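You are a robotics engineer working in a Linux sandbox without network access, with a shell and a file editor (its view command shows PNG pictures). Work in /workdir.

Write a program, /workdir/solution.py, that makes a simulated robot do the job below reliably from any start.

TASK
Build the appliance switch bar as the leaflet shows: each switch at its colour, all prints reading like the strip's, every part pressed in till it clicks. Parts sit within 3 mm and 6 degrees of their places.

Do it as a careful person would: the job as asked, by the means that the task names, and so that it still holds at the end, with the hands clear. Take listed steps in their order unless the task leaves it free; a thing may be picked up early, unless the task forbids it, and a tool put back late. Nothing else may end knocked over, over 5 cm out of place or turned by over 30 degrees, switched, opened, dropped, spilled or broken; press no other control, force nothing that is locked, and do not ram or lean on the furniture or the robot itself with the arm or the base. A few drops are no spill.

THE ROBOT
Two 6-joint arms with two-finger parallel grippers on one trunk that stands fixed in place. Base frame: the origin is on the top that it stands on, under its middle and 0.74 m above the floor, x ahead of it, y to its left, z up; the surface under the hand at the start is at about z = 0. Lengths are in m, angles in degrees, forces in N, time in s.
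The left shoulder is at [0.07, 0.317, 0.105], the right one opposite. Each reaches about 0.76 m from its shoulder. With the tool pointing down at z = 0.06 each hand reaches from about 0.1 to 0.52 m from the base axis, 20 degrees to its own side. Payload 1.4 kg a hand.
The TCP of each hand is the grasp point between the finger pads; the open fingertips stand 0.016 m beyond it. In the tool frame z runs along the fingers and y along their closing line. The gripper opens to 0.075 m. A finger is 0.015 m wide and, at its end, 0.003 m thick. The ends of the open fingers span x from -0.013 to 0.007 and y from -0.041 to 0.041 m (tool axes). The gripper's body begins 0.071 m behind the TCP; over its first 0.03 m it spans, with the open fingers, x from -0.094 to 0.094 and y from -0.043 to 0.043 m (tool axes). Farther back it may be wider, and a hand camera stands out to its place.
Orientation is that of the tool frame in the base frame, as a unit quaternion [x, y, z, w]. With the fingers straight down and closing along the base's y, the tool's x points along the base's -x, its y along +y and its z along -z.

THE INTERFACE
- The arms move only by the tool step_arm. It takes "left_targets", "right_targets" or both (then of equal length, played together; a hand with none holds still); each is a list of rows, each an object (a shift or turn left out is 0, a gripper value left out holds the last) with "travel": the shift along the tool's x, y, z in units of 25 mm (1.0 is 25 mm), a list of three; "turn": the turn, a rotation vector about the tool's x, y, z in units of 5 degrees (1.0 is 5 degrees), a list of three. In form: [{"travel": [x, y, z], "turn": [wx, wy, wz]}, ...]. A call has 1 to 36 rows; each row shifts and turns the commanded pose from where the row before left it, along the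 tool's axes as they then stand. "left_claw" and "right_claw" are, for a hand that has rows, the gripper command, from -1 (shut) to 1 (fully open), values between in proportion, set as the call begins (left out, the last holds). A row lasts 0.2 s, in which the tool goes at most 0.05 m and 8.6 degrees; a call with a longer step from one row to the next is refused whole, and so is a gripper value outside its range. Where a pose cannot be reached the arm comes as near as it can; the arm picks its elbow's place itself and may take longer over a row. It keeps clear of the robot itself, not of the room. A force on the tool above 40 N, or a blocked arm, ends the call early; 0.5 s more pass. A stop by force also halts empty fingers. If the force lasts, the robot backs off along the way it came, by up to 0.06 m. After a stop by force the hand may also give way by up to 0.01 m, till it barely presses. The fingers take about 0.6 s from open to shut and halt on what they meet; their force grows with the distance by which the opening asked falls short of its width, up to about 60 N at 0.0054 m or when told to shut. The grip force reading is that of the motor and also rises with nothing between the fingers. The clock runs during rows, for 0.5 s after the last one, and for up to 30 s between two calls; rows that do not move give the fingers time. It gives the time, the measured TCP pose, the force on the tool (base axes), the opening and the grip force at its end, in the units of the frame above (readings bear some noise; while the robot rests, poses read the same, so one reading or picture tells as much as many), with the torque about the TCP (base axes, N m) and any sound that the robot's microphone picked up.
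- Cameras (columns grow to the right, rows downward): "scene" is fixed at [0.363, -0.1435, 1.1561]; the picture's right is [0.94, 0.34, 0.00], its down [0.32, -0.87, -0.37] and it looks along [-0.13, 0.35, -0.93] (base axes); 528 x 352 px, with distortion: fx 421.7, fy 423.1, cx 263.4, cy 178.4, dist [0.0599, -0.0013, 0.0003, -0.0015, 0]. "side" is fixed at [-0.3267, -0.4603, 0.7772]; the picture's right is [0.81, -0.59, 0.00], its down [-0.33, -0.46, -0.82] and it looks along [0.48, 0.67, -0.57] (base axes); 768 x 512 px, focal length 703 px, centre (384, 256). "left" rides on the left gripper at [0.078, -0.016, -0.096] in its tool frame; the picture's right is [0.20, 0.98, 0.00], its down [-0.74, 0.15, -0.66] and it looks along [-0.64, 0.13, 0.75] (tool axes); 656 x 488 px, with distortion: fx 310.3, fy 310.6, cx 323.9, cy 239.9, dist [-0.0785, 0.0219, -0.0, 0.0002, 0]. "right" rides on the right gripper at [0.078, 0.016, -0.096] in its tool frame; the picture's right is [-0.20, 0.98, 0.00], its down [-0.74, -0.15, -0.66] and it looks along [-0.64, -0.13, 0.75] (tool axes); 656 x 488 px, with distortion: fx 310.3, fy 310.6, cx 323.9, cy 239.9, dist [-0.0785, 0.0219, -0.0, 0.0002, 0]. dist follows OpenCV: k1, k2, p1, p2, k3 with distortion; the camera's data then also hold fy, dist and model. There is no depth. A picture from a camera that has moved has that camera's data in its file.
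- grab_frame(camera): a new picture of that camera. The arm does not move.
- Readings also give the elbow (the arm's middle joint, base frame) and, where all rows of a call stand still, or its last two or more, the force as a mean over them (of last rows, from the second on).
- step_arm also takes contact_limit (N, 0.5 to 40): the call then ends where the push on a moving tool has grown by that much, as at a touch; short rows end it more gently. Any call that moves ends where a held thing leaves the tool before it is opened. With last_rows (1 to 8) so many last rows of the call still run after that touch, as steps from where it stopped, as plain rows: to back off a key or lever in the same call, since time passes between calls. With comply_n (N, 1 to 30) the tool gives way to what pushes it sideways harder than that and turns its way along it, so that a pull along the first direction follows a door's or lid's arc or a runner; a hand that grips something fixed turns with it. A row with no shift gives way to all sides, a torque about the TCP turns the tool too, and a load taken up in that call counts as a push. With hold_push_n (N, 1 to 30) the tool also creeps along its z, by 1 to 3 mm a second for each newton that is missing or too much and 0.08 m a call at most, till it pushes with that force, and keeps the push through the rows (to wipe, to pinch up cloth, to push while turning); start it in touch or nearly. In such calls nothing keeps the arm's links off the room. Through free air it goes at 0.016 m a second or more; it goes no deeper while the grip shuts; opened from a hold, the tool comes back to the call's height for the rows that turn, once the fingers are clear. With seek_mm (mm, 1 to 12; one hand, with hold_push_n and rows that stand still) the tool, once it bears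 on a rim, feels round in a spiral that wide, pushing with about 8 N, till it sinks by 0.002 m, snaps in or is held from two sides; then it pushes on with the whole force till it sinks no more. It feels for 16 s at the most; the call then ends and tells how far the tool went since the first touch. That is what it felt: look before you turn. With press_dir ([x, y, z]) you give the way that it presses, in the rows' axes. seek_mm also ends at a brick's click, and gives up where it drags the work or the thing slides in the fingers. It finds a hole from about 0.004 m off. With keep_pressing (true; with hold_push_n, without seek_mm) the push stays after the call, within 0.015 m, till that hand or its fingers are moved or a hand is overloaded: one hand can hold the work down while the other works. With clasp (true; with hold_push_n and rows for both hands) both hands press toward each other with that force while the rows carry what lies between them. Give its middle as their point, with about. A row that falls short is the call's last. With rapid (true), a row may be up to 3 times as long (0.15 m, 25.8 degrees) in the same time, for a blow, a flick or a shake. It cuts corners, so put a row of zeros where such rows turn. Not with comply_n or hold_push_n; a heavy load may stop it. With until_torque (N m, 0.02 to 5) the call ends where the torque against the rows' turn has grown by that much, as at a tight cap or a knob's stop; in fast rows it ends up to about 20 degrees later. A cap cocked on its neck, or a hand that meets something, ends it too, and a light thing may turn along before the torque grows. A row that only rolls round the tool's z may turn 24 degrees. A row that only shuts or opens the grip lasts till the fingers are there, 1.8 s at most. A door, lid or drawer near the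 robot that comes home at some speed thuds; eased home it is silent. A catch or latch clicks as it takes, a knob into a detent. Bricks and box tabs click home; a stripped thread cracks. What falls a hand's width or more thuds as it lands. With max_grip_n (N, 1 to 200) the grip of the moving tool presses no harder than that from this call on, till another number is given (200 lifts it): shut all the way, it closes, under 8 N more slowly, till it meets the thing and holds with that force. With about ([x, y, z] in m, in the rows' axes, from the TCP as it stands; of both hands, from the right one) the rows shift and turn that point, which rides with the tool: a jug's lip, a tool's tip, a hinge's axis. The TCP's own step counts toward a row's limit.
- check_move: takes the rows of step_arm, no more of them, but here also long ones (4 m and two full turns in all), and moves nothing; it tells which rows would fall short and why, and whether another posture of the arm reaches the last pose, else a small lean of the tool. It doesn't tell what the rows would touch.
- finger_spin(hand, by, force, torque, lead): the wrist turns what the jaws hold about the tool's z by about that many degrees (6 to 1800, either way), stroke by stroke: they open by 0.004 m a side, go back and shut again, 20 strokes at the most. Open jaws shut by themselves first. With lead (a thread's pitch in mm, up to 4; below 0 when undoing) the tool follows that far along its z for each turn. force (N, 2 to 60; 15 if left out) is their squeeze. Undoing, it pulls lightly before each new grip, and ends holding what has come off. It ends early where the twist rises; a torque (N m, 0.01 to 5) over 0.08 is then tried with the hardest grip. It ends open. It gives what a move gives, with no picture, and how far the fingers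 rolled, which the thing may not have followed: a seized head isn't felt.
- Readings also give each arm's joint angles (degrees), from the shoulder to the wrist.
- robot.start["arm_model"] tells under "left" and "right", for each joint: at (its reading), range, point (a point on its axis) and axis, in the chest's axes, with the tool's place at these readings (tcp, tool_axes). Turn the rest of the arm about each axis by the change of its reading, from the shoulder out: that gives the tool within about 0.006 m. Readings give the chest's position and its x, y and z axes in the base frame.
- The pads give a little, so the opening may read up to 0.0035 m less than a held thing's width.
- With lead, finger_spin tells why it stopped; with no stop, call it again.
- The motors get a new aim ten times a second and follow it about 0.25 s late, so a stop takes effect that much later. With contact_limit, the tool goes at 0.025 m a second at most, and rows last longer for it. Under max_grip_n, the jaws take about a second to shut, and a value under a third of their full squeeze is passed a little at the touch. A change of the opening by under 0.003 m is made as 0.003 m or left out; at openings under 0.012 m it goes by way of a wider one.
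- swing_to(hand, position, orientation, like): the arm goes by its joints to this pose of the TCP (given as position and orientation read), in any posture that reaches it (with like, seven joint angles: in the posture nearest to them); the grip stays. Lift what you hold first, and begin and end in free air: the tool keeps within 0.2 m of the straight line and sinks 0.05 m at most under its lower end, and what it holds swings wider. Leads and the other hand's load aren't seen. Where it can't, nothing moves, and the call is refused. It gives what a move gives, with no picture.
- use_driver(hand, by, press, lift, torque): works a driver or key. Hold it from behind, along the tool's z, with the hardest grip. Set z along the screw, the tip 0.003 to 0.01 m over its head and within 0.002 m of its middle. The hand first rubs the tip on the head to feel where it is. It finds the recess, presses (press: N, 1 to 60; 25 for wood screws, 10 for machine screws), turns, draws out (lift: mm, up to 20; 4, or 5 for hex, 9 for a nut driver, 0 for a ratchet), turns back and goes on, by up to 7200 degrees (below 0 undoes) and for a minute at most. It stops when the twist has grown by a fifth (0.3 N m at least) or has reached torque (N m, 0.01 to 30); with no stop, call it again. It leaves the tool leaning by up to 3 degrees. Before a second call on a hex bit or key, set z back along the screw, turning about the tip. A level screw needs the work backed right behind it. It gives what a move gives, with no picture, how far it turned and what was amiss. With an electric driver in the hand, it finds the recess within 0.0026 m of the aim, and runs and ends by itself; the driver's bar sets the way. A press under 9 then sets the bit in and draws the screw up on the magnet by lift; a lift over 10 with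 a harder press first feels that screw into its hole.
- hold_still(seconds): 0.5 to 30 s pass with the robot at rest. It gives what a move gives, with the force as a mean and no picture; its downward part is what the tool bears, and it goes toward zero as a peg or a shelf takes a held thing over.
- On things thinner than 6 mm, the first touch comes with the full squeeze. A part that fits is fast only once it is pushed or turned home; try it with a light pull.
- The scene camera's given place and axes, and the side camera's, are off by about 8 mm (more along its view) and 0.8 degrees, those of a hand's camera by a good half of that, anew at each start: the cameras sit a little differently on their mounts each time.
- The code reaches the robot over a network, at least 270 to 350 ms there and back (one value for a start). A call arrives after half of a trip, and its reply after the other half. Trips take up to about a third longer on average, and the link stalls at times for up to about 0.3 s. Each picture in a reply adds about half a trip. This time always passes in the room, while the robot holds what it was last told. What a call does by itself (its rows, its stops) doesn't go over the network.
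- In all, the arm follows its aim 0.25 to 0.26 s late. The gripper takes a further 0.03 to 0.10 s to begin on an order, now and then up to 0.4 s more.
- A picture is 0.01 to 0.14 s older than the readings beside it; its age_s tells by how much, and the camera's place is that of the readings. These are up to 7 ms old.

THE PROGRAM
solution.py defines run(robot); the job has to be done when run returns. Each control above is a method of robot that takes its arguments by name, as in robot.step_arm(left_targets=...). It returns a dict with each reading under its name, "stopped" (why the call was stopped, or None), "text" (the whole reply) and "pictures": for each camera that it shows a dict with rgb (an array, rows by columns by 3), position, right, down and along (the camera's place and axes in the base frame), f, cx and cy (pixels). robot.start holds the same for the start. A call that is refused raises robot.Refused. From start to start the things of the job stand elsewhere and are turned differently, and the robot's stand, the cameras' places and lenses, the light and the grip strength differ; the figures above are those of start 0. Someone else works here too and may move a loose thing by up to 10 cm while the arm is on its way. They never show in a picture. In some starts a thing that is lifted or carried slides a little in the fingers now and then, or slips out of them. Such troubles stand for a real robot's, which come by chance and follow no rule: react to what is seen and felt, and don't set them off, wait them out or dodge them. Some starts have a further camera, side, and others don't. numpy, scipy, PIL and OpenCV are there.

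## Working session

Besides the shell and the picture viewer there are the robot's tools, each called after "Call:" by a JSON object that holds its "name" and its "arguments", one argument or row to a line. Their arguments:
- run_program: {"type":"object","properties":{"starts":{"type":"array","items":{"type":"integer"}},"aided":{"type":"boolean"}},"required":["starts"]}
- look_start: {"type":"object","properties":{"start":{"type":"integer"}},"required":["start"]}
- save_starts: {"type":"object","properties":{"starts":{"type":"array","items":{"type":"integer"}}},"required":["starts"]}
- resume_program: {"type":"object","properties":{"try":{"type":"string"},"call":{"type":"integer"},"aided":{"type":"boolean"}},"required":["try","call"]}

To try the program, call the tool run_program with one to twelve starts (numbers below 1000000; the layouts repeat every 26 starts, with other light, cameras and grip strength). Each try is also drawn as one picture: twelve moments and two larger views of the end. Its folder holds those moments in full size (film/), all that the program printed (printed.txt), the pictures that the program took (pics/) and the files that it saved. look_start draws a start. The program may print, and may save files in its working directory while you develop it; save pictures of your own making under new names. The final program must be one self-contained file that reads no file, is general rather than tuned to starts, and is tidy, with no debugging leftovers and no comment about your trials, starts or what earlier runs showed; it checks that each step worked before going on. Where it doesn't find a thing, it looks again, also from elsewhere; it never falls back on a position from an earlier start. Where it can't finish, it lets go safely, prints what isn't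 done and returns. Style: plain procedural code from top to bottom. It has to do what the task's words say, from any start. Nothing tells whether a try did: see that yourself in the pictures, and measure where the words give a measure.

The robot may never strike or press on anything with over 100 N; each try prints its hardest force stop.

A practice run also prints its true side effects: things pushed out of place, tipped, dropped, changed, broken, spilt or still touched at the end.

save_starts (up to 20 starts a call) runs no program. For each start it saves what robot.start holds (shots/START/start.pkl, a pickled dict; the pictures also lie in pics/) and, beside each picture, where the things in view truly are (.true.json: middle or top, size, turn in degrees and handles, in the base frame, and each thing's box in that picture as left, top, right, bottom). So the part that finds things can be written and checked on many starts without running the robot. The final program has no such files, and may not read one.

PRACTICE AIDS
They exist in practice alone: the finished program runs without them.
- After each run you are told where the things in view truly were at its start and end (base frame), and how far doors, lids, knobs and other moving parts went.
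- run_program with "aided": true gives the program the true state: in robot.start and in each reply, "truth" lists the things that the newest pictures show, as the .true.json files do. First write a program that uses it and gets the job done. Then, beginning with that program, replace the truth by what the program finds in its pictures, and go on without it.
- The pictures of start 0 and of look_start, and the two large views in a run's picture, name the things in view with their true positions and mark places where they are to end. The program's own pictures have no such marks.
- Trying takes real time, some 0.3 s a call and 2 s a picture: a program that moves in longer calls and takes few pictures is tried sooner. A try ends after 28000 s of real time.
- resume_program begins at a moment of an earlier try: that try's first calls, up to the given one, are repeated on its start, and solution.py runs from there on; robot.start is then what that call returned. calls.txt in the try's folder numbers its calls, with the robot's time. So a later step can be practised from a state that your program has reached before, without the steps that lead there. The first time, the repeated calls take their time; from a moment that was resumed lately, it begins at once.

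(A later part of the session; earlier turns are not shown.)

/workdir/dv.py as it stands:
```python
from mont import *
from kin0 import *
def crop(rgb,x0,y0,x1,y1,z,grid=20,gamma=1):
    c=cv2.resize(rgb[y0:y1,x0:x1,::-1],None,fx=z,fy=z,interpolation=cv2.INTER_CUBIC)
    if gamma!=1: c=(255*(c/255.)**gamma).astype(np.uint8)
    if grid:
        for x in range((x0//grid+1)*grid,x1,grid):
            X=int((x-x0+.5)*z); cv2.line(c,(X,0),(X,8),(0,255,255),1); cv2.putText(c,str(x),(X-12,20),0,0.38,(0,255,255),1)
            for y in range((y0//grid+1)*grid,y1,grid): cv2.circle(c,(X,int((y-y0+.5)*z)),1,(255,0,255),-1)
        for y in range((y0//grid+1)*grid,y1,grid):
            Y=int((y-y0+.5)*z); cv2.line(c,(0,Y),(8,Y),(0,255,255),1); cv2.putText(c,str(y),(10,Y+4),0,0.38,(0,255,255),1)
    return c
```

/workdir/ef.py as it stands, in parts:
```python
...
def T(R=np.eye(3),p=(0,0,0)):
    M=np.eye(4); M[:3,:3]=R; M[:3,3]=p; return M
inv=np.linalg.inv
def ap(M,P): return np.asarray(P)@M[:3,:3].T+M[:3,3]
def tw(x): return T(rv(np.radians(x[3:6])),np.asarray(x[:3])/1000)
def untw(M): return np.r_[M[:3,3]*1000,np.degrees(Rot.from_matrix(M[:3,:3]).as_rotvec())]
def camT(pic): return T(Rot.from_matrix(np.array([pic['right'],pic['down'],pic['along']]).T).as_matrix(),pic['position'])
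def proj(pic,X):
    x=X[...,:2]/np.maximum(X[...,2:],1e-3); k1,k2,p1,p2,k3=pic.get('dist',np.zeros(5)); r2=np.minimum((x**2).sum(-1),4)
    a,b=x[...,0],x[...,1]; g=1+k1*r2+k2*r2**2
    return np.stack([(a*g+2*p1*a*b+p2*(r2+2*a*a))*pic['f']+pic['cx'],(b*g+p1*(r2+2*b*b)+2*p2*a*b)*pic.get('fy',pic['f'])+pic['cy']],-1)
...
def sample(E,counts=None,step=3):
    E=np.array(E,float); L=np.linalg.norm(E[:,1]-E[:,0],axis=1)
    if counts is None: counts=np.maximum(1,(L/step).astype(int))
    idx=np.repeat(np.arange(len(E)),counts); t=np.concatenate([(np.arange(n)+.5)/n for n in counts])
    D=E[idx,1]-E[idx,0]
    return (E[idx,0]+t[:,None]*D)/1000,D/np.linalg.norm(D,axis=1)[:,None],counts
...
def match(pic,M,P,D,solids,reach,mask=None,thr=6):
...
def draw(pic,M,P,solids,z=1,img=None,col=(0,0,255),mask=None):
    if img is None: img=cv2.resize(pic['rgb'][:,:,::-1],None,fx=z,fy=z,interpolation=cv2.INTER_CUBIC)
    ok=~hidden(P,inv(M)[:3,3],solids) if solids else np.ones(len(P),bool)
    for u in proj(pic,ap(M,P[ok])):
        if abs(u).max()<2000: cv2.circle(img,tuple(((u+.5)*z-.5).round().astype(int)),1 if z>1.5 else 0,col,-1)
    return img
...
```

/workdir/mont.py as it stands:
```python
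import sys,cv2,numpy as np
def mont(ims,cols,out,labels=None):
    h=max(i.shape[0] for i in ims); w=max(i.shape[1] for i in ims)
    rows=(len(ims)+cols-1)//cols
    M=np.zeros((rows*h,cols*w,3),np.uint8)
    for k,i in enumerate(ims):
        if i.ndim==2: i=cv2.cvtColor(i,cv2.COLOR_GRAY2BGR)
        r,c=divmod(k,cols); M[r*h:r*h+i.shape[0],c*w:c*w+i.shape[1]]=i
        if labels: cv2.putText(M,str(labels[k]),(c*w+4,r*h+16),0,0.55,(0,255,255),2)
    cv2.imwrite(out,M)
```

Call:
{"name": "run_program", "arguments": {
  "starts": [1,2,20,24],
  "aided": true
}}

```text
start 1: the program ran to its end; ended at 127 s after 114 calls; force stops 1, the hardest at 44 N; side effects: returns carton leaflet was pushed out of place; deck head was pushed out of place; deck index blue was pushed out of place; deck bush was pushed out of place; deck shroud was pushed out of place; picture: runs/006_start1/film.png
truly, at the start (base frame, m): cable grommet middle [0.262, 0.1, 0.008], turned -168.0 degrees; cable grommet middle [0.325, 0.075, 0.008], turned -125.0 degrees; grid frame middle [0.42, 0.465, 0.017], turned -90.0 degrees; red oven switch module middle [0.29, -0.001, 0.012], turned 60.0 degrees; blue fridge switch module middle [0.143, 0.67, 0.012], turned -72.0 degrees; green washer switch module middle [0.252, 0.576, 0.012], turned -7.0 degrees; yellow hood switch module middle [0.449, 0.665, 0.012], turned -102.0 degrees; fuse module middle [0.163, 0.379, 0.012], turned 7.0 degrees; fuse module middle [0.208, 0.509, 0.012], turned 174.0 degrees; fuse module middle [0.106, 0.042, 0.012], turned 71.0 degrees; fuse module middle [0.263, 0.642, 0.012], turned -89.0 degrees; clip-on face plate middle [0.42, 0.155, 0.017], turned -90.0 degrees; red tap valve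 middle [0.415, -0.25, 0.035], turned -90.0 degrees; cross handle middle [0.33, -0.265, 0.007], turned -100.0 degrees; blue tap valve middle [0.415, -0.18, 0.035], turned -90.0 degrees; spout bush middle [0.33, -0.175, 0.011], turned -90.0 degrees
truly, at the end (base frame, m): cable grommet middle [0.262, 0.1, 0.008], turned -168.0 degrees; cable grommet middle [0.325, 0.075, 0.008], turned -125.0 degrees; grid frame middle [0.42, 0.465, 0.017], turned -90.0 degrees; red oven switch module middle [0.258, -0.268, 0.012], turned 98.0 degrees; blue fridge switch module middle [0.143, 0.67, 0.012], turned -72.0 degrees; green washer switch module middle [0.252, 0.576, 0.012], turned -7.0 degrees; yellow hood switch module middle [0.449, 0.665, 0.012], turned -102.0 degrees; fuse module middle [0.163, 0.379, 0.012], turned 7.0 degrees; fuse module middle [0.208, 0.509, 0.012], turned 174.0 degrees; fuse module middle [0.191, 0.057, 0.012], turned 81.0 degrees; fuse module middle [0.263, 0.642, 0.012], turned -89.0 degrees; clip-on face plate middle [0.424, 0.156, 0.017], turned -93.0 degrees; red tap valve middle [0.415, -0.25, 0.035], turned -90.0 degrees; cross handle middle [0.342, -0.272, 0.007], turned -61.0 degrees; spout bush middle [0.366, -0.219, 0.011], turned -69.0 degrees; valve shroud middle [0.3, -0.269, 0.017], turned -12.0 degrees
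x stopped (left hand): the arm was blocked; the commanded pose is now the measured one
x stopped (left hand): the arm was blocked (forearm on something outside); the commanded pose is now the measured one
x stopped (left hand): the arm was blocked (forearm on something outside); the commanded pose is now the measured one
x stopped (left hand): the arm was blocked (forearm on something outside); the commanded pose is now the measured one
x stopped (left hand): the arm was blocked (forearm on something outside); the commanded pose is now the measured one
cable grommet stopped (left hand): the arm was blocked (forearm on something outside); the commanded pose is now the measured one
cable grommet stopped (left hand): the arm was blocked (forearm on something outside); the commanded pose is now the measured one
cable grommet stopped (left hand): the force on the tool passed its limit at 44 N (the readings are from after the stop); the commanded pose is now the measured one

start 2: the program ran to its end; ended at 125 s after 109 calls; force stops 2, the hardest at 47 N; side effects: returns carton leaflet was pushed out of place; returns carton leaflet is still touched; picture: runs/006_start2/film.png
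truly, at the start (base frame, m): cable grommet middle [0.419, -0.044, 0.008], turned 18.0 degrees; cable grommet middle [0.204, 0.244, 0.008], turned -14.0 degrees; grid frame middle [0.42, 0.465, 0.017], turned -90.0 degrees; red oven switch module middle [0.338, 0.13, 0.012], turned 166.0 degrees; blue fridge switch module middle [0.341, 0.672, 0.012], turned 82.0 degrees; green washer switch module middle [0.36, 0.293, 0.012], turned -1.0 degrees; yellow hood switch module middle [0.135, 0.545, 0.012], turned -68.0 degrees; fuse module middle [0.254, 0.635, 0.012], turned 158.0 degrees; fuse module middle [0.268, 0.52, 0.012], turned 73.0 degrees; fuse module middle [0.089, 0.153, 0.012], turned -4.0 degrees; fuse module middle [0.338, 0.562, 0.012], turned -152.0 degrees; clip-on face plate middle [0.42, 0.155, 0.017], turned -90.0 degrees; red tap valve middle [0.415, -0.25, 0.035], turned -90.0 degrees; cross handle middle [0.33, -0.265, 0.007], turned -100.0 degrees; blue tap valve middle [0.415, -0.18, 0.035], turned -90.0 degrees; spout bush middle [0.33, -0.175, 0.011], turned -90.0 degrees
truly, at the end (base frame, m): cable grommet middle [0.419, -0.044, 0.008], turned 18.0 degrees; cable grommet middle [0.204, 0.244, 0.008], turned -14.0 degrees; grid frame middle [0.42, 0.465, 0.017], turned -90.0 degrees; red oven switch module middle [0.338, 0.13, 0.012], turned 166.0 degrees; blue fridge switch module middle [0.341, 0.672, 0.012], turned 82.0 degrees; green washer switch module middle [0.36, 0.293, 0.012], turned -1.0 degrees; yellow hood switch module middle [0.135, 0.545, 0.012], turned -68.0 degrees; fuse module middle [0.254, 0.635, 0.012], turned 158.0 degrees; fuse module middle [0.268, 0.52, 0.012], turned 73.0 degrees; fuse module middle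 [0.089, 0.153, 0.012], turned -4.0 degrees; fuse module middle [0.338, 0.562, 0.012], turned -152.0 degrees; clip-on face plate middle [0.418, 0.154, 0.017], turned -89.0 degrees; red tap valve middle [0.415, -0.25, 0.035], turned -90.0 degrees; cross handle middle [0.33, -0.265, 0.007], turned -100.0 degrees; blue tap valve middle [0.415, -0.18, 0.035], turned -90.0 degrees; spout bush middle [0.33, -0.175, 0.011], turned -90.0 degrees
x stopped (left hand): the arm was blocked (forearm on something outside); the commanded pose is now the measured one
x stopped (left hand): the arm was blocked (forearm on something outside); the commanded pose is now the measured one
x stopped (left hand): the arm was blocked (forearm on something outside); the commanded pose is now the measured one
x stopped (left hand): the arm was blocked (forearm on something outside); the commanded pose is now the measured one
x stopped (left hand): the arm was blocked (forearm on something outside); the commanded pose is now the measured one
red oven switch module stopped (left hand): the force on the tool passed its limit at 40 N (the readings are from after the stop); the commanded pose is now the measured one
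red oven switch module stopped (left hand): the force on the tool passed its limit at 47 N (the readings are from after the stop); the commanded pose is now the measured one
red oven switch module stopped (left hand): the arm was blocked (forearm on something outside); the commanded pose is now the measured one

start 20: the program ran to its end; ended at 128 s after 116 calls; force stops 2, the hardest at 40 N; side effects: returns carton leaflet was pushed out of place; picture: runs/006_start20/film.png
truly, at the start (base frame, m): cable grommet middle [0.217, 0.251, 0.008], turned 15.0 degrees; cable grommet middle [0.172, 0.136, 0.008], turned 107.0 degrees; grid frame middle [0.42, 0.465, 0.017], turned -90.0 degrees; red oven switch module middle [0.362, 0.298, 0.012], turned 177.0 degrees; blue fridge switch module middle [0.125, 0.661, 0.012], turned -62.0 degrees; green washer switch module middle [0.262, 0.719, 0.012], turned 98.0 degrees; yellow hood switch module middle [0.224, 0.526, 0.012], turned -2.0 degrees; fuse module middle [0.324, 0.612, 0.012], turned -177.0 degrees; fuse module middle [0.209, 0.656, 0.012], turned -14.0 degrees; fuse module middle [0.281, 0.022, 0.012], turned -135.0 degrees; fuse module middle [0.372, 0.706, 0.012], turned -8.0 degrees; clip-on face plate middle [0.42, 0.155, 0.017], turned -90.0 degrees; red tap valve middle [0.415, -0.25, 0.035], turned -90.0 degrees; cross handle middle [0.33, -0.265, 0.007], turned -100.0 degrees; blue tap valve middle [0.415, -0.18, 0.035], turned -90.0 degrees; spout bush middle [0.33, -0.175, 0.011], turned -90.0 degrees
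truly, at the end (base frame, m): cable grommet middle [0.217, 0.251, 0.008], turned 15.0 degrees; cable grommet middle [0.172, 0.136, 0.008], turned 107.0 degrees; grid frame middle [0.42, 0.465, 0.017], turned -90.0 degrees; red oven switch module middle [0.362, 0.298, 0.012], turned 177.0 degrees; blue fridge switch module middle [0.125, 0.661, 0.012], turned -62.0 degrees; green washer switch module middle [0.262, 0.719, 0.012], turned 98.0 degrees; yellow hood switch module middle [0.297, 0.534, 0.012], turned -21.0 degrees; fuse module middle [0.324, 0.612, 0.012], turned -177.0 degrees; fuse module middle [0.209, 0.656, 0.012], turned -14.0 degrees; fuse module middle [0.282, 0.021, 0.012], turned -130.0 degrees; fuse module middle [0.372, 0.706, 0.012], turned -8.0 degrees; clip-on face plate middle [0.418, 0.153, 0.017], turned -91.0 degrees; red tap valve middle [0.415, -0.25, 0.035], turned -90.0 degrees; cross handle middle [0.33, -0.265, 0.007], turned -100.0 degrees; blue tap valve middle [0.415, -0.18, 0.035], turned -90.0 degrees; spout bush middle [0.33, -0.175, 0.011], turned -90.0 degrees
x stopped (left hand): the arm was blocked; the commanded pose is now the measured one
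x stopped (left hand): the force on the tool passed its limit at 40 N (the readings are from after the stop); the commanded pose is now the measured one
x stopped (left hand): the arm was blocked (forearm on something outside); the commanded pose is now the measured one
x stopped (left hand): the arm was blocked (forearm on something outside); the commanded pose is now the measured one
x stopped (left hand): the arm was blocked (forearm on something outside); the commanded pose is now the measured one
red oven switch module stopped (left hand): the arm was blocked; the commanded pose is now the measured one
fuse module stopped (left hand): the force on the tool passed its limit at 40 N (the readings are from after the stop); the commanded pose is now the measured one
fuse module stopped (left hand): the arm was blocked (forearm on something outside); the commanded pose is now the measured one
fuse module stopped (left hand): the arm was blocked (forearm on something outside); the commanded pose is now the measured one

start 24: the program ran to its end; ended at 123 s after 111 calls; force stops 2, the hardest at 74 N; side effects: deck index blue was pushed out of place; returns carton leaflet was pushed out of place; deck shroud was pushed out of place; picture: runs/006_start24/film.png
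truly, at the start (base frame, m): cable grommet middle [0.298, 0.06, 0.008], turned -101.0 degrees; cable grommet middle [0.186, 0.153, 0.008], turned -163.0 degrees; grid frame middle [0.42, 0.465, 0.017], turned -90.0 degrees; red oven switch module middle [0.146, 0.052, 0.012], turned 70.0 degrees; blue fridge switch module middle [0.149, 0.295, 0.012], turned 1.0 degrees; green washer switch module middle [0.362, 0.427, 0.012], turned -165.0 degrees; yellow hood switch module middle [0.295, 0.541, 0.012], turned -76.0 degrees; fuse module middle [0.057, 0.494, 0.012], turned -155.0 degrees; fuse module middle [0.133, 0.407, 0.012], turned -166.0 degrees; fuse module middle [0.126, -0.081, 0.012], turned 10.0 degrees; fuse module middle [0.315, 0.648, 0.012], turned 19.0 degrees; clip-on face plate middle [0.42, 0.155, 0.017], turned -90.0 degrees; red tap valve middle [0.415, -0.25, 0.035], turned -90.0 degrees; cross handle middle [0.33, -0.265, 0.007], turned -100.0 degrees; blue tap valve middle [0.415, -0.18, 0.035], turned -90.0 degrees; spout bush middle [0.33, -0.175, 0.011], turned -90.0 degrees
truly, at the end (base frame, m): cable grommet middle [0.298, 0.06, 0.008], turned -101.0 degrees; cable grommet middle [0.186, 0.153, 0.008], turned -163.0 degrees; grid frame middle [0.42, 0.465, 0.017], turned -90.0 degrees; red oven switch module middle [0.146, 0.052, 0.012], turned 70.0 degrees; blue fridge switch module middle [0.149, 0.295, 0.012], turned 1.0 degrees; green washer switch module middle [0.362, 0.427, 0.012], turned -165.0 degrees; yellow hood switch module middle [0.295, 0.541, 0.012], turned -76.0 degrees; fuse module middle [0.057, 0.494, 0.012], turned -155.0 degrees; fuse module middle [0.133, 0.407, 0.012], turned -166.0 degrees; fuse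 module middle [0.116, -0.09, 0.012], turned 16.0 degrees; fuse module middle [0.315, 0.648, 0.012], turned 19.0 degrees; clip-on face plate middle [0.391, 0.143, 0.02], turned -73.0 degrees; red tap valve middle [0.415, -0.25, 0.035], turned -90.0 degrees; cross handle middle [0.33, -0.265, 0.007], turned -100.0 degrees; blue tap valve middle [0.415, -0.18, 0.035], turned -90.0 degrees; spout bush middle [0.337, -0.196, 0.011], turned -85.0 degrees
x stopped (left hand): the force on the tool passed its limit at 40 N (the readings are from after the stop); the commanded pose is now the measured one
x stopped (left hand): the arm was blocked (forearm on something outside); the commanded pose is now the measured one
x stopped (left hand): the arm was blocked (forearm on something outside); the commanded pose is now the measured one
x stopped (left hand): the arm was blocked (forearm on something outside); the commanded pose is now the measured one
x stopped (left hand): the arm was blocked (forearm on something outside); the commanded pose is now the measured one
cable grommet stopped (left hand): the force on the tool passed its limit at 74 N (the readings are from after the stop); the commanded pose is now the measured one
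```

```bash
ls /workdir/runs
```

```text
003_start0
004_start0
005_start0
006_start1
006_start2
006_start20
006_start24
```

View /workdir/runs/006_start24/film.png

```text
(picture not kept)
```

```bash
cd /workdir; python3 -c "
from dv import *
s,log=pickle.load(open('runs/006_start24/log.pkl','rb'))
for k,l in enumerate(log[22:36]): print(k+22,l[0],l[1]['left_position'],l[1]['left_joint angles'],l[1]['stopped'])
"
```

```text
22 box [0.2797, 0.3999, 0.099] [7.3, -2.1, 0.0, 125.5, 66.0, 123.4, -74.4] None
23 box2 [0.4098, 0.4596, 0.0723] [-21.8, 34.6, 0.0, 71.3, 73.4, 90.6, -22.3] None
24 box2 [0.4145, 0.5031, 0.0718] [-37.2, 43.7, 0.0, 58.4, 82.6, 82.9, 46.8] None
25 box2 [0.4348, 0.3217, 0.0759] [-8.0, 29.5, 0.0, 78.5, 69.5, 87.3, 31.0] stopped (left hand): the force on the tool passed its limit at 40 N (the readings are from after the stop); the commanded pose is now the measured one
26 box2 [0.4389, 0.282, 0.0802] [-1.4, 27.8, 0.0, 79.6, 67.5, 88.3, 30.6] stopped (left hand): the arm was blocked (forearm on something outside); the commanded pose is now the measured one
27 box2 [0.4287, 0.3056, 0.0883] [-0.4, 27.4, 0.0, 78.3, 69.9, 91.4, -0.4] stopped (left hand): the arm was blocked (forearm on something outside); the commanded pose is now the measured one
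28 box2 [0.4142, 0.2804, 0.0951] [-0.4, 23.1, 0.0, 83.0, 69.8, 89.7, 28.5] stopped (left hand): the arm was blocked (forearm on something outside); the commanded pose is now the measured one
29 box2 [0.3792, 0.2528, 0.1116] [3.0, 13.9, 0.0, 91.7, 69.7, 89.1, 39.0] stopped (left hand): the arm was blocked (forearm on something outside); the commanded pose is now the measured one
30 box2 [0.2023, 0.4993, 0.0794] [-45.1, -1.1, 0.0, 116.2, 65.4, 89.9, -65.4] None
31 box2 [0.3482, 0.6007, 0.0829] [-40.2, 32.8, 0.0, 71.8, 74.7, 90.0, -84.5] None
32 mod [0.0583, 0.4966, 0.0785] [-78.0, -13.6, 0.0, 127.2, 66.8, 90.2, -73.1] None
33 mod [0.0595, 0.4944, 0.078] [-90.4, -15.5, 0.0, 127.7, 58.4, 89.6, -0.2] None
34 mod [0.0567, 0.4971, 0.0786] [-102.9, -14.7, 0.0, 127.8, 65.8, 90.4, 72.2] None
35 mod [0.3109, 0.647, 0.0768] [-48.2, 37.8, 0.0, 65.3, 76.8, 90.4, -78.9] None
```

```bash
cd /workdir; cat > m2.py <<'E'
from ef import *
def mount(h):
    sg=-1 if h=='left' else 1
    C=np.array([[-sg*0.2025,0.9793,0],[-0.7387,-sg*0.153,-0.6565],[-0.643,-sg*0.133,0.7543]]).T
    return T(Rot.from_matrix(C).as_matrix(),(0.078,sg*0.016,-0.0968))
log=pickle.load(open('runs/004_start0/log.pkl','rb'))
Pp=[l[1]['pictures']['left'] for l in log if l[0]=='pic' and 'left' in l[1]['pictures']]
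pic=Pp[0]
ob={ 'tip':[(-1,74.9,(223,194)),(1,74.9,(409,223)),(-1,26.1,(284,203)),(1,26.1,(354,215))],
 'knee':[(-1,74.9,(186,237)),(1,74.9,(437,266)),(-1,26.1,(260,247)),(1,26.1,(374,258)),(-1,0,(303,252)),(1,0,(337,257))],
 'out2':[(-1,74.9,(47,346)),(1,74.9,(520,366)),(-1,26.1,(158,359)),(1,26.1,(448,370))],
 'corner':[(-1,74.9,(24,381)),(-1,26.1,(145,393))],
 'inknee':[(-1,74.9,(227,211)),(1,74.9,(398.5,242)),(1,26.1,(345,234))],
 'in2':[(-1,74.9,(187.5,415)),(1,74.9,(384,420)),(-1,26.1,(257,410)),(1,26.1,(329,416))],
 'front':[(-1,74.9,(142,357)),(1,74.9,(473,386)),(-1,26.1,(250,370)),(1,26.1,(386,381))]}
K=list(ob)
def res(x):
    M=inv(T(p=x[:3]/1000)@mount('left')); r=[]
    for k,q in enumerate(K):
        v=x[3+3*k:][:3]
        for sg,w,u in ob[q]:
            r+=list((proj(pic,ap(M,np.array([v[0],sg*(v[1]+w/2),v[2]])/1000))-u)*(0.1 if q=='in2' else 1))
    return np.r_[r,(x[3]-4)*5,(x[5]-16)*5,x[3+3*5+1]-1]
if __name__=='__main__':
    o=least_squares(res,[0,0,0]+[0,1,16, 5,7,-5, 5,30,-50, 5,30,-60, -5,0,10, -30,1,-40, 5,0,-50]); print(o.x[:3].round(1),o.fun.std())
    for k,q in enumerate(K): print(q,o.x[3+3*k:][:3].round(1))
E
python3 m2.py
```

```text
[-2.2  3.1  9.9] 3.7865926521361977
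tip [ 4.   1.2 16. ]
knee [  5.    6.  -11.1]
out2 [ -1.5  26.9 -47.8]
corner [  3.6  23.6 -60.8]
inknee [-4.2 -0.6 14. ]
in2 [-51.2   0.9 -43.7]
front [  6.9   2.5 -54.1]
```

```bash
cd /workdir; cat >> m2.py <<'E'
    r=o.fun[:-3].reshape(-1,2); i=0
    for q in K:
        for sg,w,u in ob[q]: print(q,sg,w,r[i].round(1)); i+=1
    for p in Pp: print(untw(inv(camT(Pp[0]))@camT(p)).round(2),p['age_s'])
E
python3 m2.py
```

```text
[-2.2  3.1  9.9] 3.7865926521361977
tip [ 4.   1.2 16. ]
knee [  5.    6.  -11.1]
out2 [ -1.5  26.9 -47.8]
corner [  3.6  23.6 -60.8]
inknee [-4.2 -0.6 14. ]
in2 [-51.2   0.9 -43.7]
front [  6.9   2.5 -54.1]
tip -1 74.9 [-0.6 -1.2]
tip 1 74.9 [-0.2  1.3]
tip -1 26.1 [0.1 0. ]
tip 1 26.1 [-0.8 -0.3]
knee -1 74.9 [ 0.7 -3.6]
knee 1 74.9 [0.6 5.1]
knee -1 26.1 [ 1.9 -2.2]
knee 1 26.1 [-1.1  3.5]
knee -1 0 [-2.  -1.3]
knee 1 0 [-0.8 -1. ]
out2 -1 74.9 [  9.2 -10.2]
out2 1 74.9 [ 2.9 17.7]
out2 -1 26.1 [ -1.8 -10.1]
out2 1 26.1 [2.2 8.6]
corner -1 74.9 [ 0.1 -0.9]
corner -1 26.1 [-0.1  1. ]
inknee -1 74.9 [-1.2  2.3]
inknee 1 74.9 [ 0.2 -0.9]
inknee 1 26.1 [-0.7 -1.7]
in2 -1 74.9 [-0.  -0.9]
in2 1 74.9 [0.1 0.3]
in2 -1 26.1 [-0.4  0.3]
in2 1 26.1 [-0.4  0.3]
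front -1 74.9 [-3.2 -1.5]
front 1 74.9 [-0.   1.9]
front -1 26.1 [ 0.2 -1.3]
front 1 26.1 [-3.9  0.2]
[ 0. -0. -0. -0.  0. -0.] 0.09
[ 0.1   0.02  0.01 -0.   -0.06  0.03] 0.093
[ 0.1   0.02  0.01 -0.   -0.1   0.07] 0.083
[ 0.1   0.08 -0.06 -0.01 -0.15  0.1 ] 0.062
[ 0.2   0.1  -0.05 -0.01 -0.18  0.13] 0.089
[ 0.12 -0.06 -0.05 -0.   -0.21  0.17] 0.09
```

```bash
cd /workdir; cat > m3.py <<'E'
from ef import *
from m2 import mount,Pp
import glob
names=['tx','ty','tz','ux','uy','kx','ky','kz','ox','oy','oz','ix','iy','iz','jx','jy','jz']
P0={}
for s,v in (('a',[6,2.2,16,6,0,7,6.5,-9,6,23,-44,-2,0,14,-49,1,-43.7]),('b',[6,2.2,16,6,0,7,5.5,-13,6,23,-48,-2,0,14,-49,1,-43.7])):
    for n,x in zip(names,v): P0[s+n]=x
def model(g,arg):
    w,mir=arg; E=[]; g=g.__dict__
    for s,sg in (('a',-1),('b',1)):
        f=lambda x,y,z:np.array((g[s+x],sg*mir*(g[s+y]+w/2),g[s+z]))
        t,u,k,o,i,j=f('tx','ty','tz'),f('ux','uy','tz'),f('kx','ky','kz'),f('ox','oy','oz'),f('ix','iy','iz'),f('jx','jy','jz')
        E+=[(t,k),(k,o),(t,u)]
        if (s=='b' and w>8) or w>35: E+=[(i,i+(j-i)*.8)]
    return E,[]
groups=[[(p,(w,1)) for p,w in zip(Pp,(60.1,48.8,38,26.1,14.9))]]; hands=['left']
for s in (1,2,20,24):
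    st,log=pickle.load(open(f'runs/006_start{s}/log.pkl','rb'))
    groups.append([(l[2]['pictures']['left'],(l[1]['left_gripper_width']*1000,1)) for l in log[:5]]); hands.append('left')
for s in range(26):
    d=pickle.load(open(f'shots/{s}/start.pkl','rb'))
    for h in ('left','right'): groups.append([(d['pictures'][h],(74.9,1 if h=='left' else -1))]); hands.append(h)
def search(pic,M0,P,D,rng):
    img=np.sqrt(cv2.GaussianBlur(pic['rgb'].mean(2).astype(np.float32),(0,0),2.0)+5)
    gx=cv2.Sobel(img,cv2.CV_32F,1,0,scale=1/8); gy=cv2.Sobel(img,cv2.CV_32F,0,1,scale=1/8)
    uv=proj(pic,ap(M0,P)); t=proj(pic,ap(M0,P+D*1e-3))-uv; t/=np.linalg.norm(t,axis=1)[:,None]
    best=np.zeros(3)
    for sig in (6,3,1.5):
        d=best+rng.normal(size=(3000,3))*sig
        U=proj(pic,ap(M0,P[None]+d[:,None]/1000)).astype(np.float32)
        g=-cv2.remap(gx,U[...,0],U[...,1],1)*t[:,1]+cv2.remap(gy,U[...,0],U[...,1],1)*t[:,0]
        best=d[np.minimum(np.abs(g),.4).mean(1).argmax()]
    return M0@T(p=best/1000)
rng=np.random.default_rng(0); p=dict(P0); Ms=[]; M0s=[inv(mount(h)) for h in hands]
for g,M0 in zip(groups,M0s):
    E,_=model(NS(**p),g[0][1]); P,D,_=sample(E,step=1.5); Ms.append(search(g[0][0],M0,P,D,rng))
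K=[k for k in P0 if k not in('ajz','bjz','aoz','boz')]; N=len(K)
for reach in (8,6,4,3,2,2):
    data=[]
    for g,M in zip(groups,Ms):
        dd=[]
        for pic,arg in g:
            P,D,cn=sample(model(NS(**p),arg)[0],step=1.0); i,n,tg,w,_=match(pic,M,P,D,None,reach,thr=4); dd.append((pic,arg,cn,i,n,tg,w))
        data.append(dd)
    for it in range(3):
        A=np.zeros((N+6*len(Ms),)*2); b=np.zeros(len(A)); rs=[]
        for k,dd in enumerate(data):
            ix=np.r_[np.arange(N),N+6*k+np.arange(6)]; rr=[]
            for pic,arg,cn,i,n,tg,w in dd:
                f=lambda p,M:((proj(pic,ap(M,sample(model(NS(**p),arg)[0],cn)[0][i]))-tg)*n).sum(1)
                r=f(p,Ms[k]); J=np.stack([(f({**p,q:p[q]+.01},Ms[k])-r)/.01 for q in K]+[(f(p,Ms[k]@tw(e*.01))-r)/.01 for e in np.eye(6)],1)
                ww=w/(1+(r/(reach/4))**2)**2; A[np.ix_(ix,ix)]+=J.T@(J*ww[:,None]); b[ix]+=J.T@(ww*r); rr+=list(r[w>0])
            rs.append(np.median(np.abs(rr)))
            f=lambda M:untw(M0s[k]@inv(M))/[5,5,5,.5,.5,.5]
            r=f(Ms[k]); J=np.stack([(f(Ms[k]@tw(e*.01))-r)/.01 for e in np.eye(6)],1); A[np.ix_(ix[N:],ix[N:])]+=J.T@J; b[ix[N:]]+=J.T@r
        for j,q in enumerate(K): s2=1/(.3 if q[1:] in('tz','iy','uy') else 3)**2; A[j,j]+=s2; b[j]+=s2*(p[q]-P0[q])
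        d=-np.linalg.solve(A,b)
        for j,q in enumerate(K): p[q]+=d[j]
        for k in range(len(Ms)): Ms[k]=Ms[k]@tw(d[N+6*k:][:6])
    print(reach,np.median(rs).round(2),np.sort(rs)[-5:].round(2))
for s in 'ab': print([round(float(p[s+n]),2) for n in names])
X=np.array([np.r_[(inv(M)[:3,3]-inv(M0)[:3,3])*1000,untw(M0@inv(M))[3:]] for M,M0 in zip(Ms,M0s)])
print(X[:5].round(1)); print(X[[5,7,9,45,53]].round(1))
for a in (X[5::2],X[6::2]): print(a.mean(0).round(2),a.std(0).round(2),np.abs(a).max(0).round(1))
pickle.dump((p,Ms),open('fing.pkl','wb'))
ims=[]
for k in (1,2,6,25):
    pic,arg=groups[k][-2 if k<5 else 0]; ims.append(draw(pic,Ms[k],sample(model(NS(**p),arg)[0],step=1.5)[0],None,2)[280:900,150:1150])
mont(ims,2,'v/a.png')
E
export OMP_NUM_THREADS=1; time python3 m3.py
```

```text
8 0.17 [0.22 0.23 0.24 0.28 0.29]
6 0.1 [0.15 0.16 0.16 0.17 0.18]
4 0.09 [0.13 0.14 0.14 0.14 0.17]
3 0.08 [0.13 0.14 0.14 0.14 0.16]
2 0.07 [0.11 0.11 0.13 0.14 0.16]
2 0.07 [0.1  0.11 0.13 0.14 0.16]
[7.44, 2.83, 15.96, 6.8, -0.0, 7.57, 7.74, -11.82, 7.62, 21.11, -44.0, -4.98, -0.4, 14.61, -56.18, 2.66, -43.7]
[7.77, 2.69, 15.7, 6.78, -0.0, 8.08, 7.29, -11.96, 8.21, 22.11, -48.0, -4.59, -0.38, 14.54, -55.69, 2.38, -43.7]
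[[ 2.   2.1  8.4 -0.1  0.1  0.5]
 [ 2.5  0.9  0.7  0.1 -0.1 -0.2]
 [-5.  -3.4 -1.2 -0.4  0.3  0.6]
 [-6.8 -1.9  7.6 -0.6  0.2 -0. ]
 [ 4.6  5.1  6.   0.2 -0.1  0. ]]
[[ 1.8  2.   8.6 -0.   0.2  0.4]
 [ 2.3  1.   0.8  0.1 -0.1 -0.2]
 [-5.1 -3.1 -1.1 -0.4  0.2  0.6]
 [-6.9 -1.7  7.7 -0.5  0.1  0. ]
 [ 4.5  4.8  5.9  0.2 -0.  -0.1]]
[ 0.01 -0.08  1.54  0.07 -0.03  0.06] [3.91 2.6  4.89 0.26 0.19 0.24] [7.4 5.8 9.2 0.5 0.5 0.6]
[ 1.08  0.35  0.12 -0.    0.02  0.1 ] [3.83 3.24 3.65 0.23 0.2  0.19] [10.3  8.5  7.6  0.4  0.4  0.4]
real	0m16.245s
user	0m14.999s
sys	0m1.682s
```

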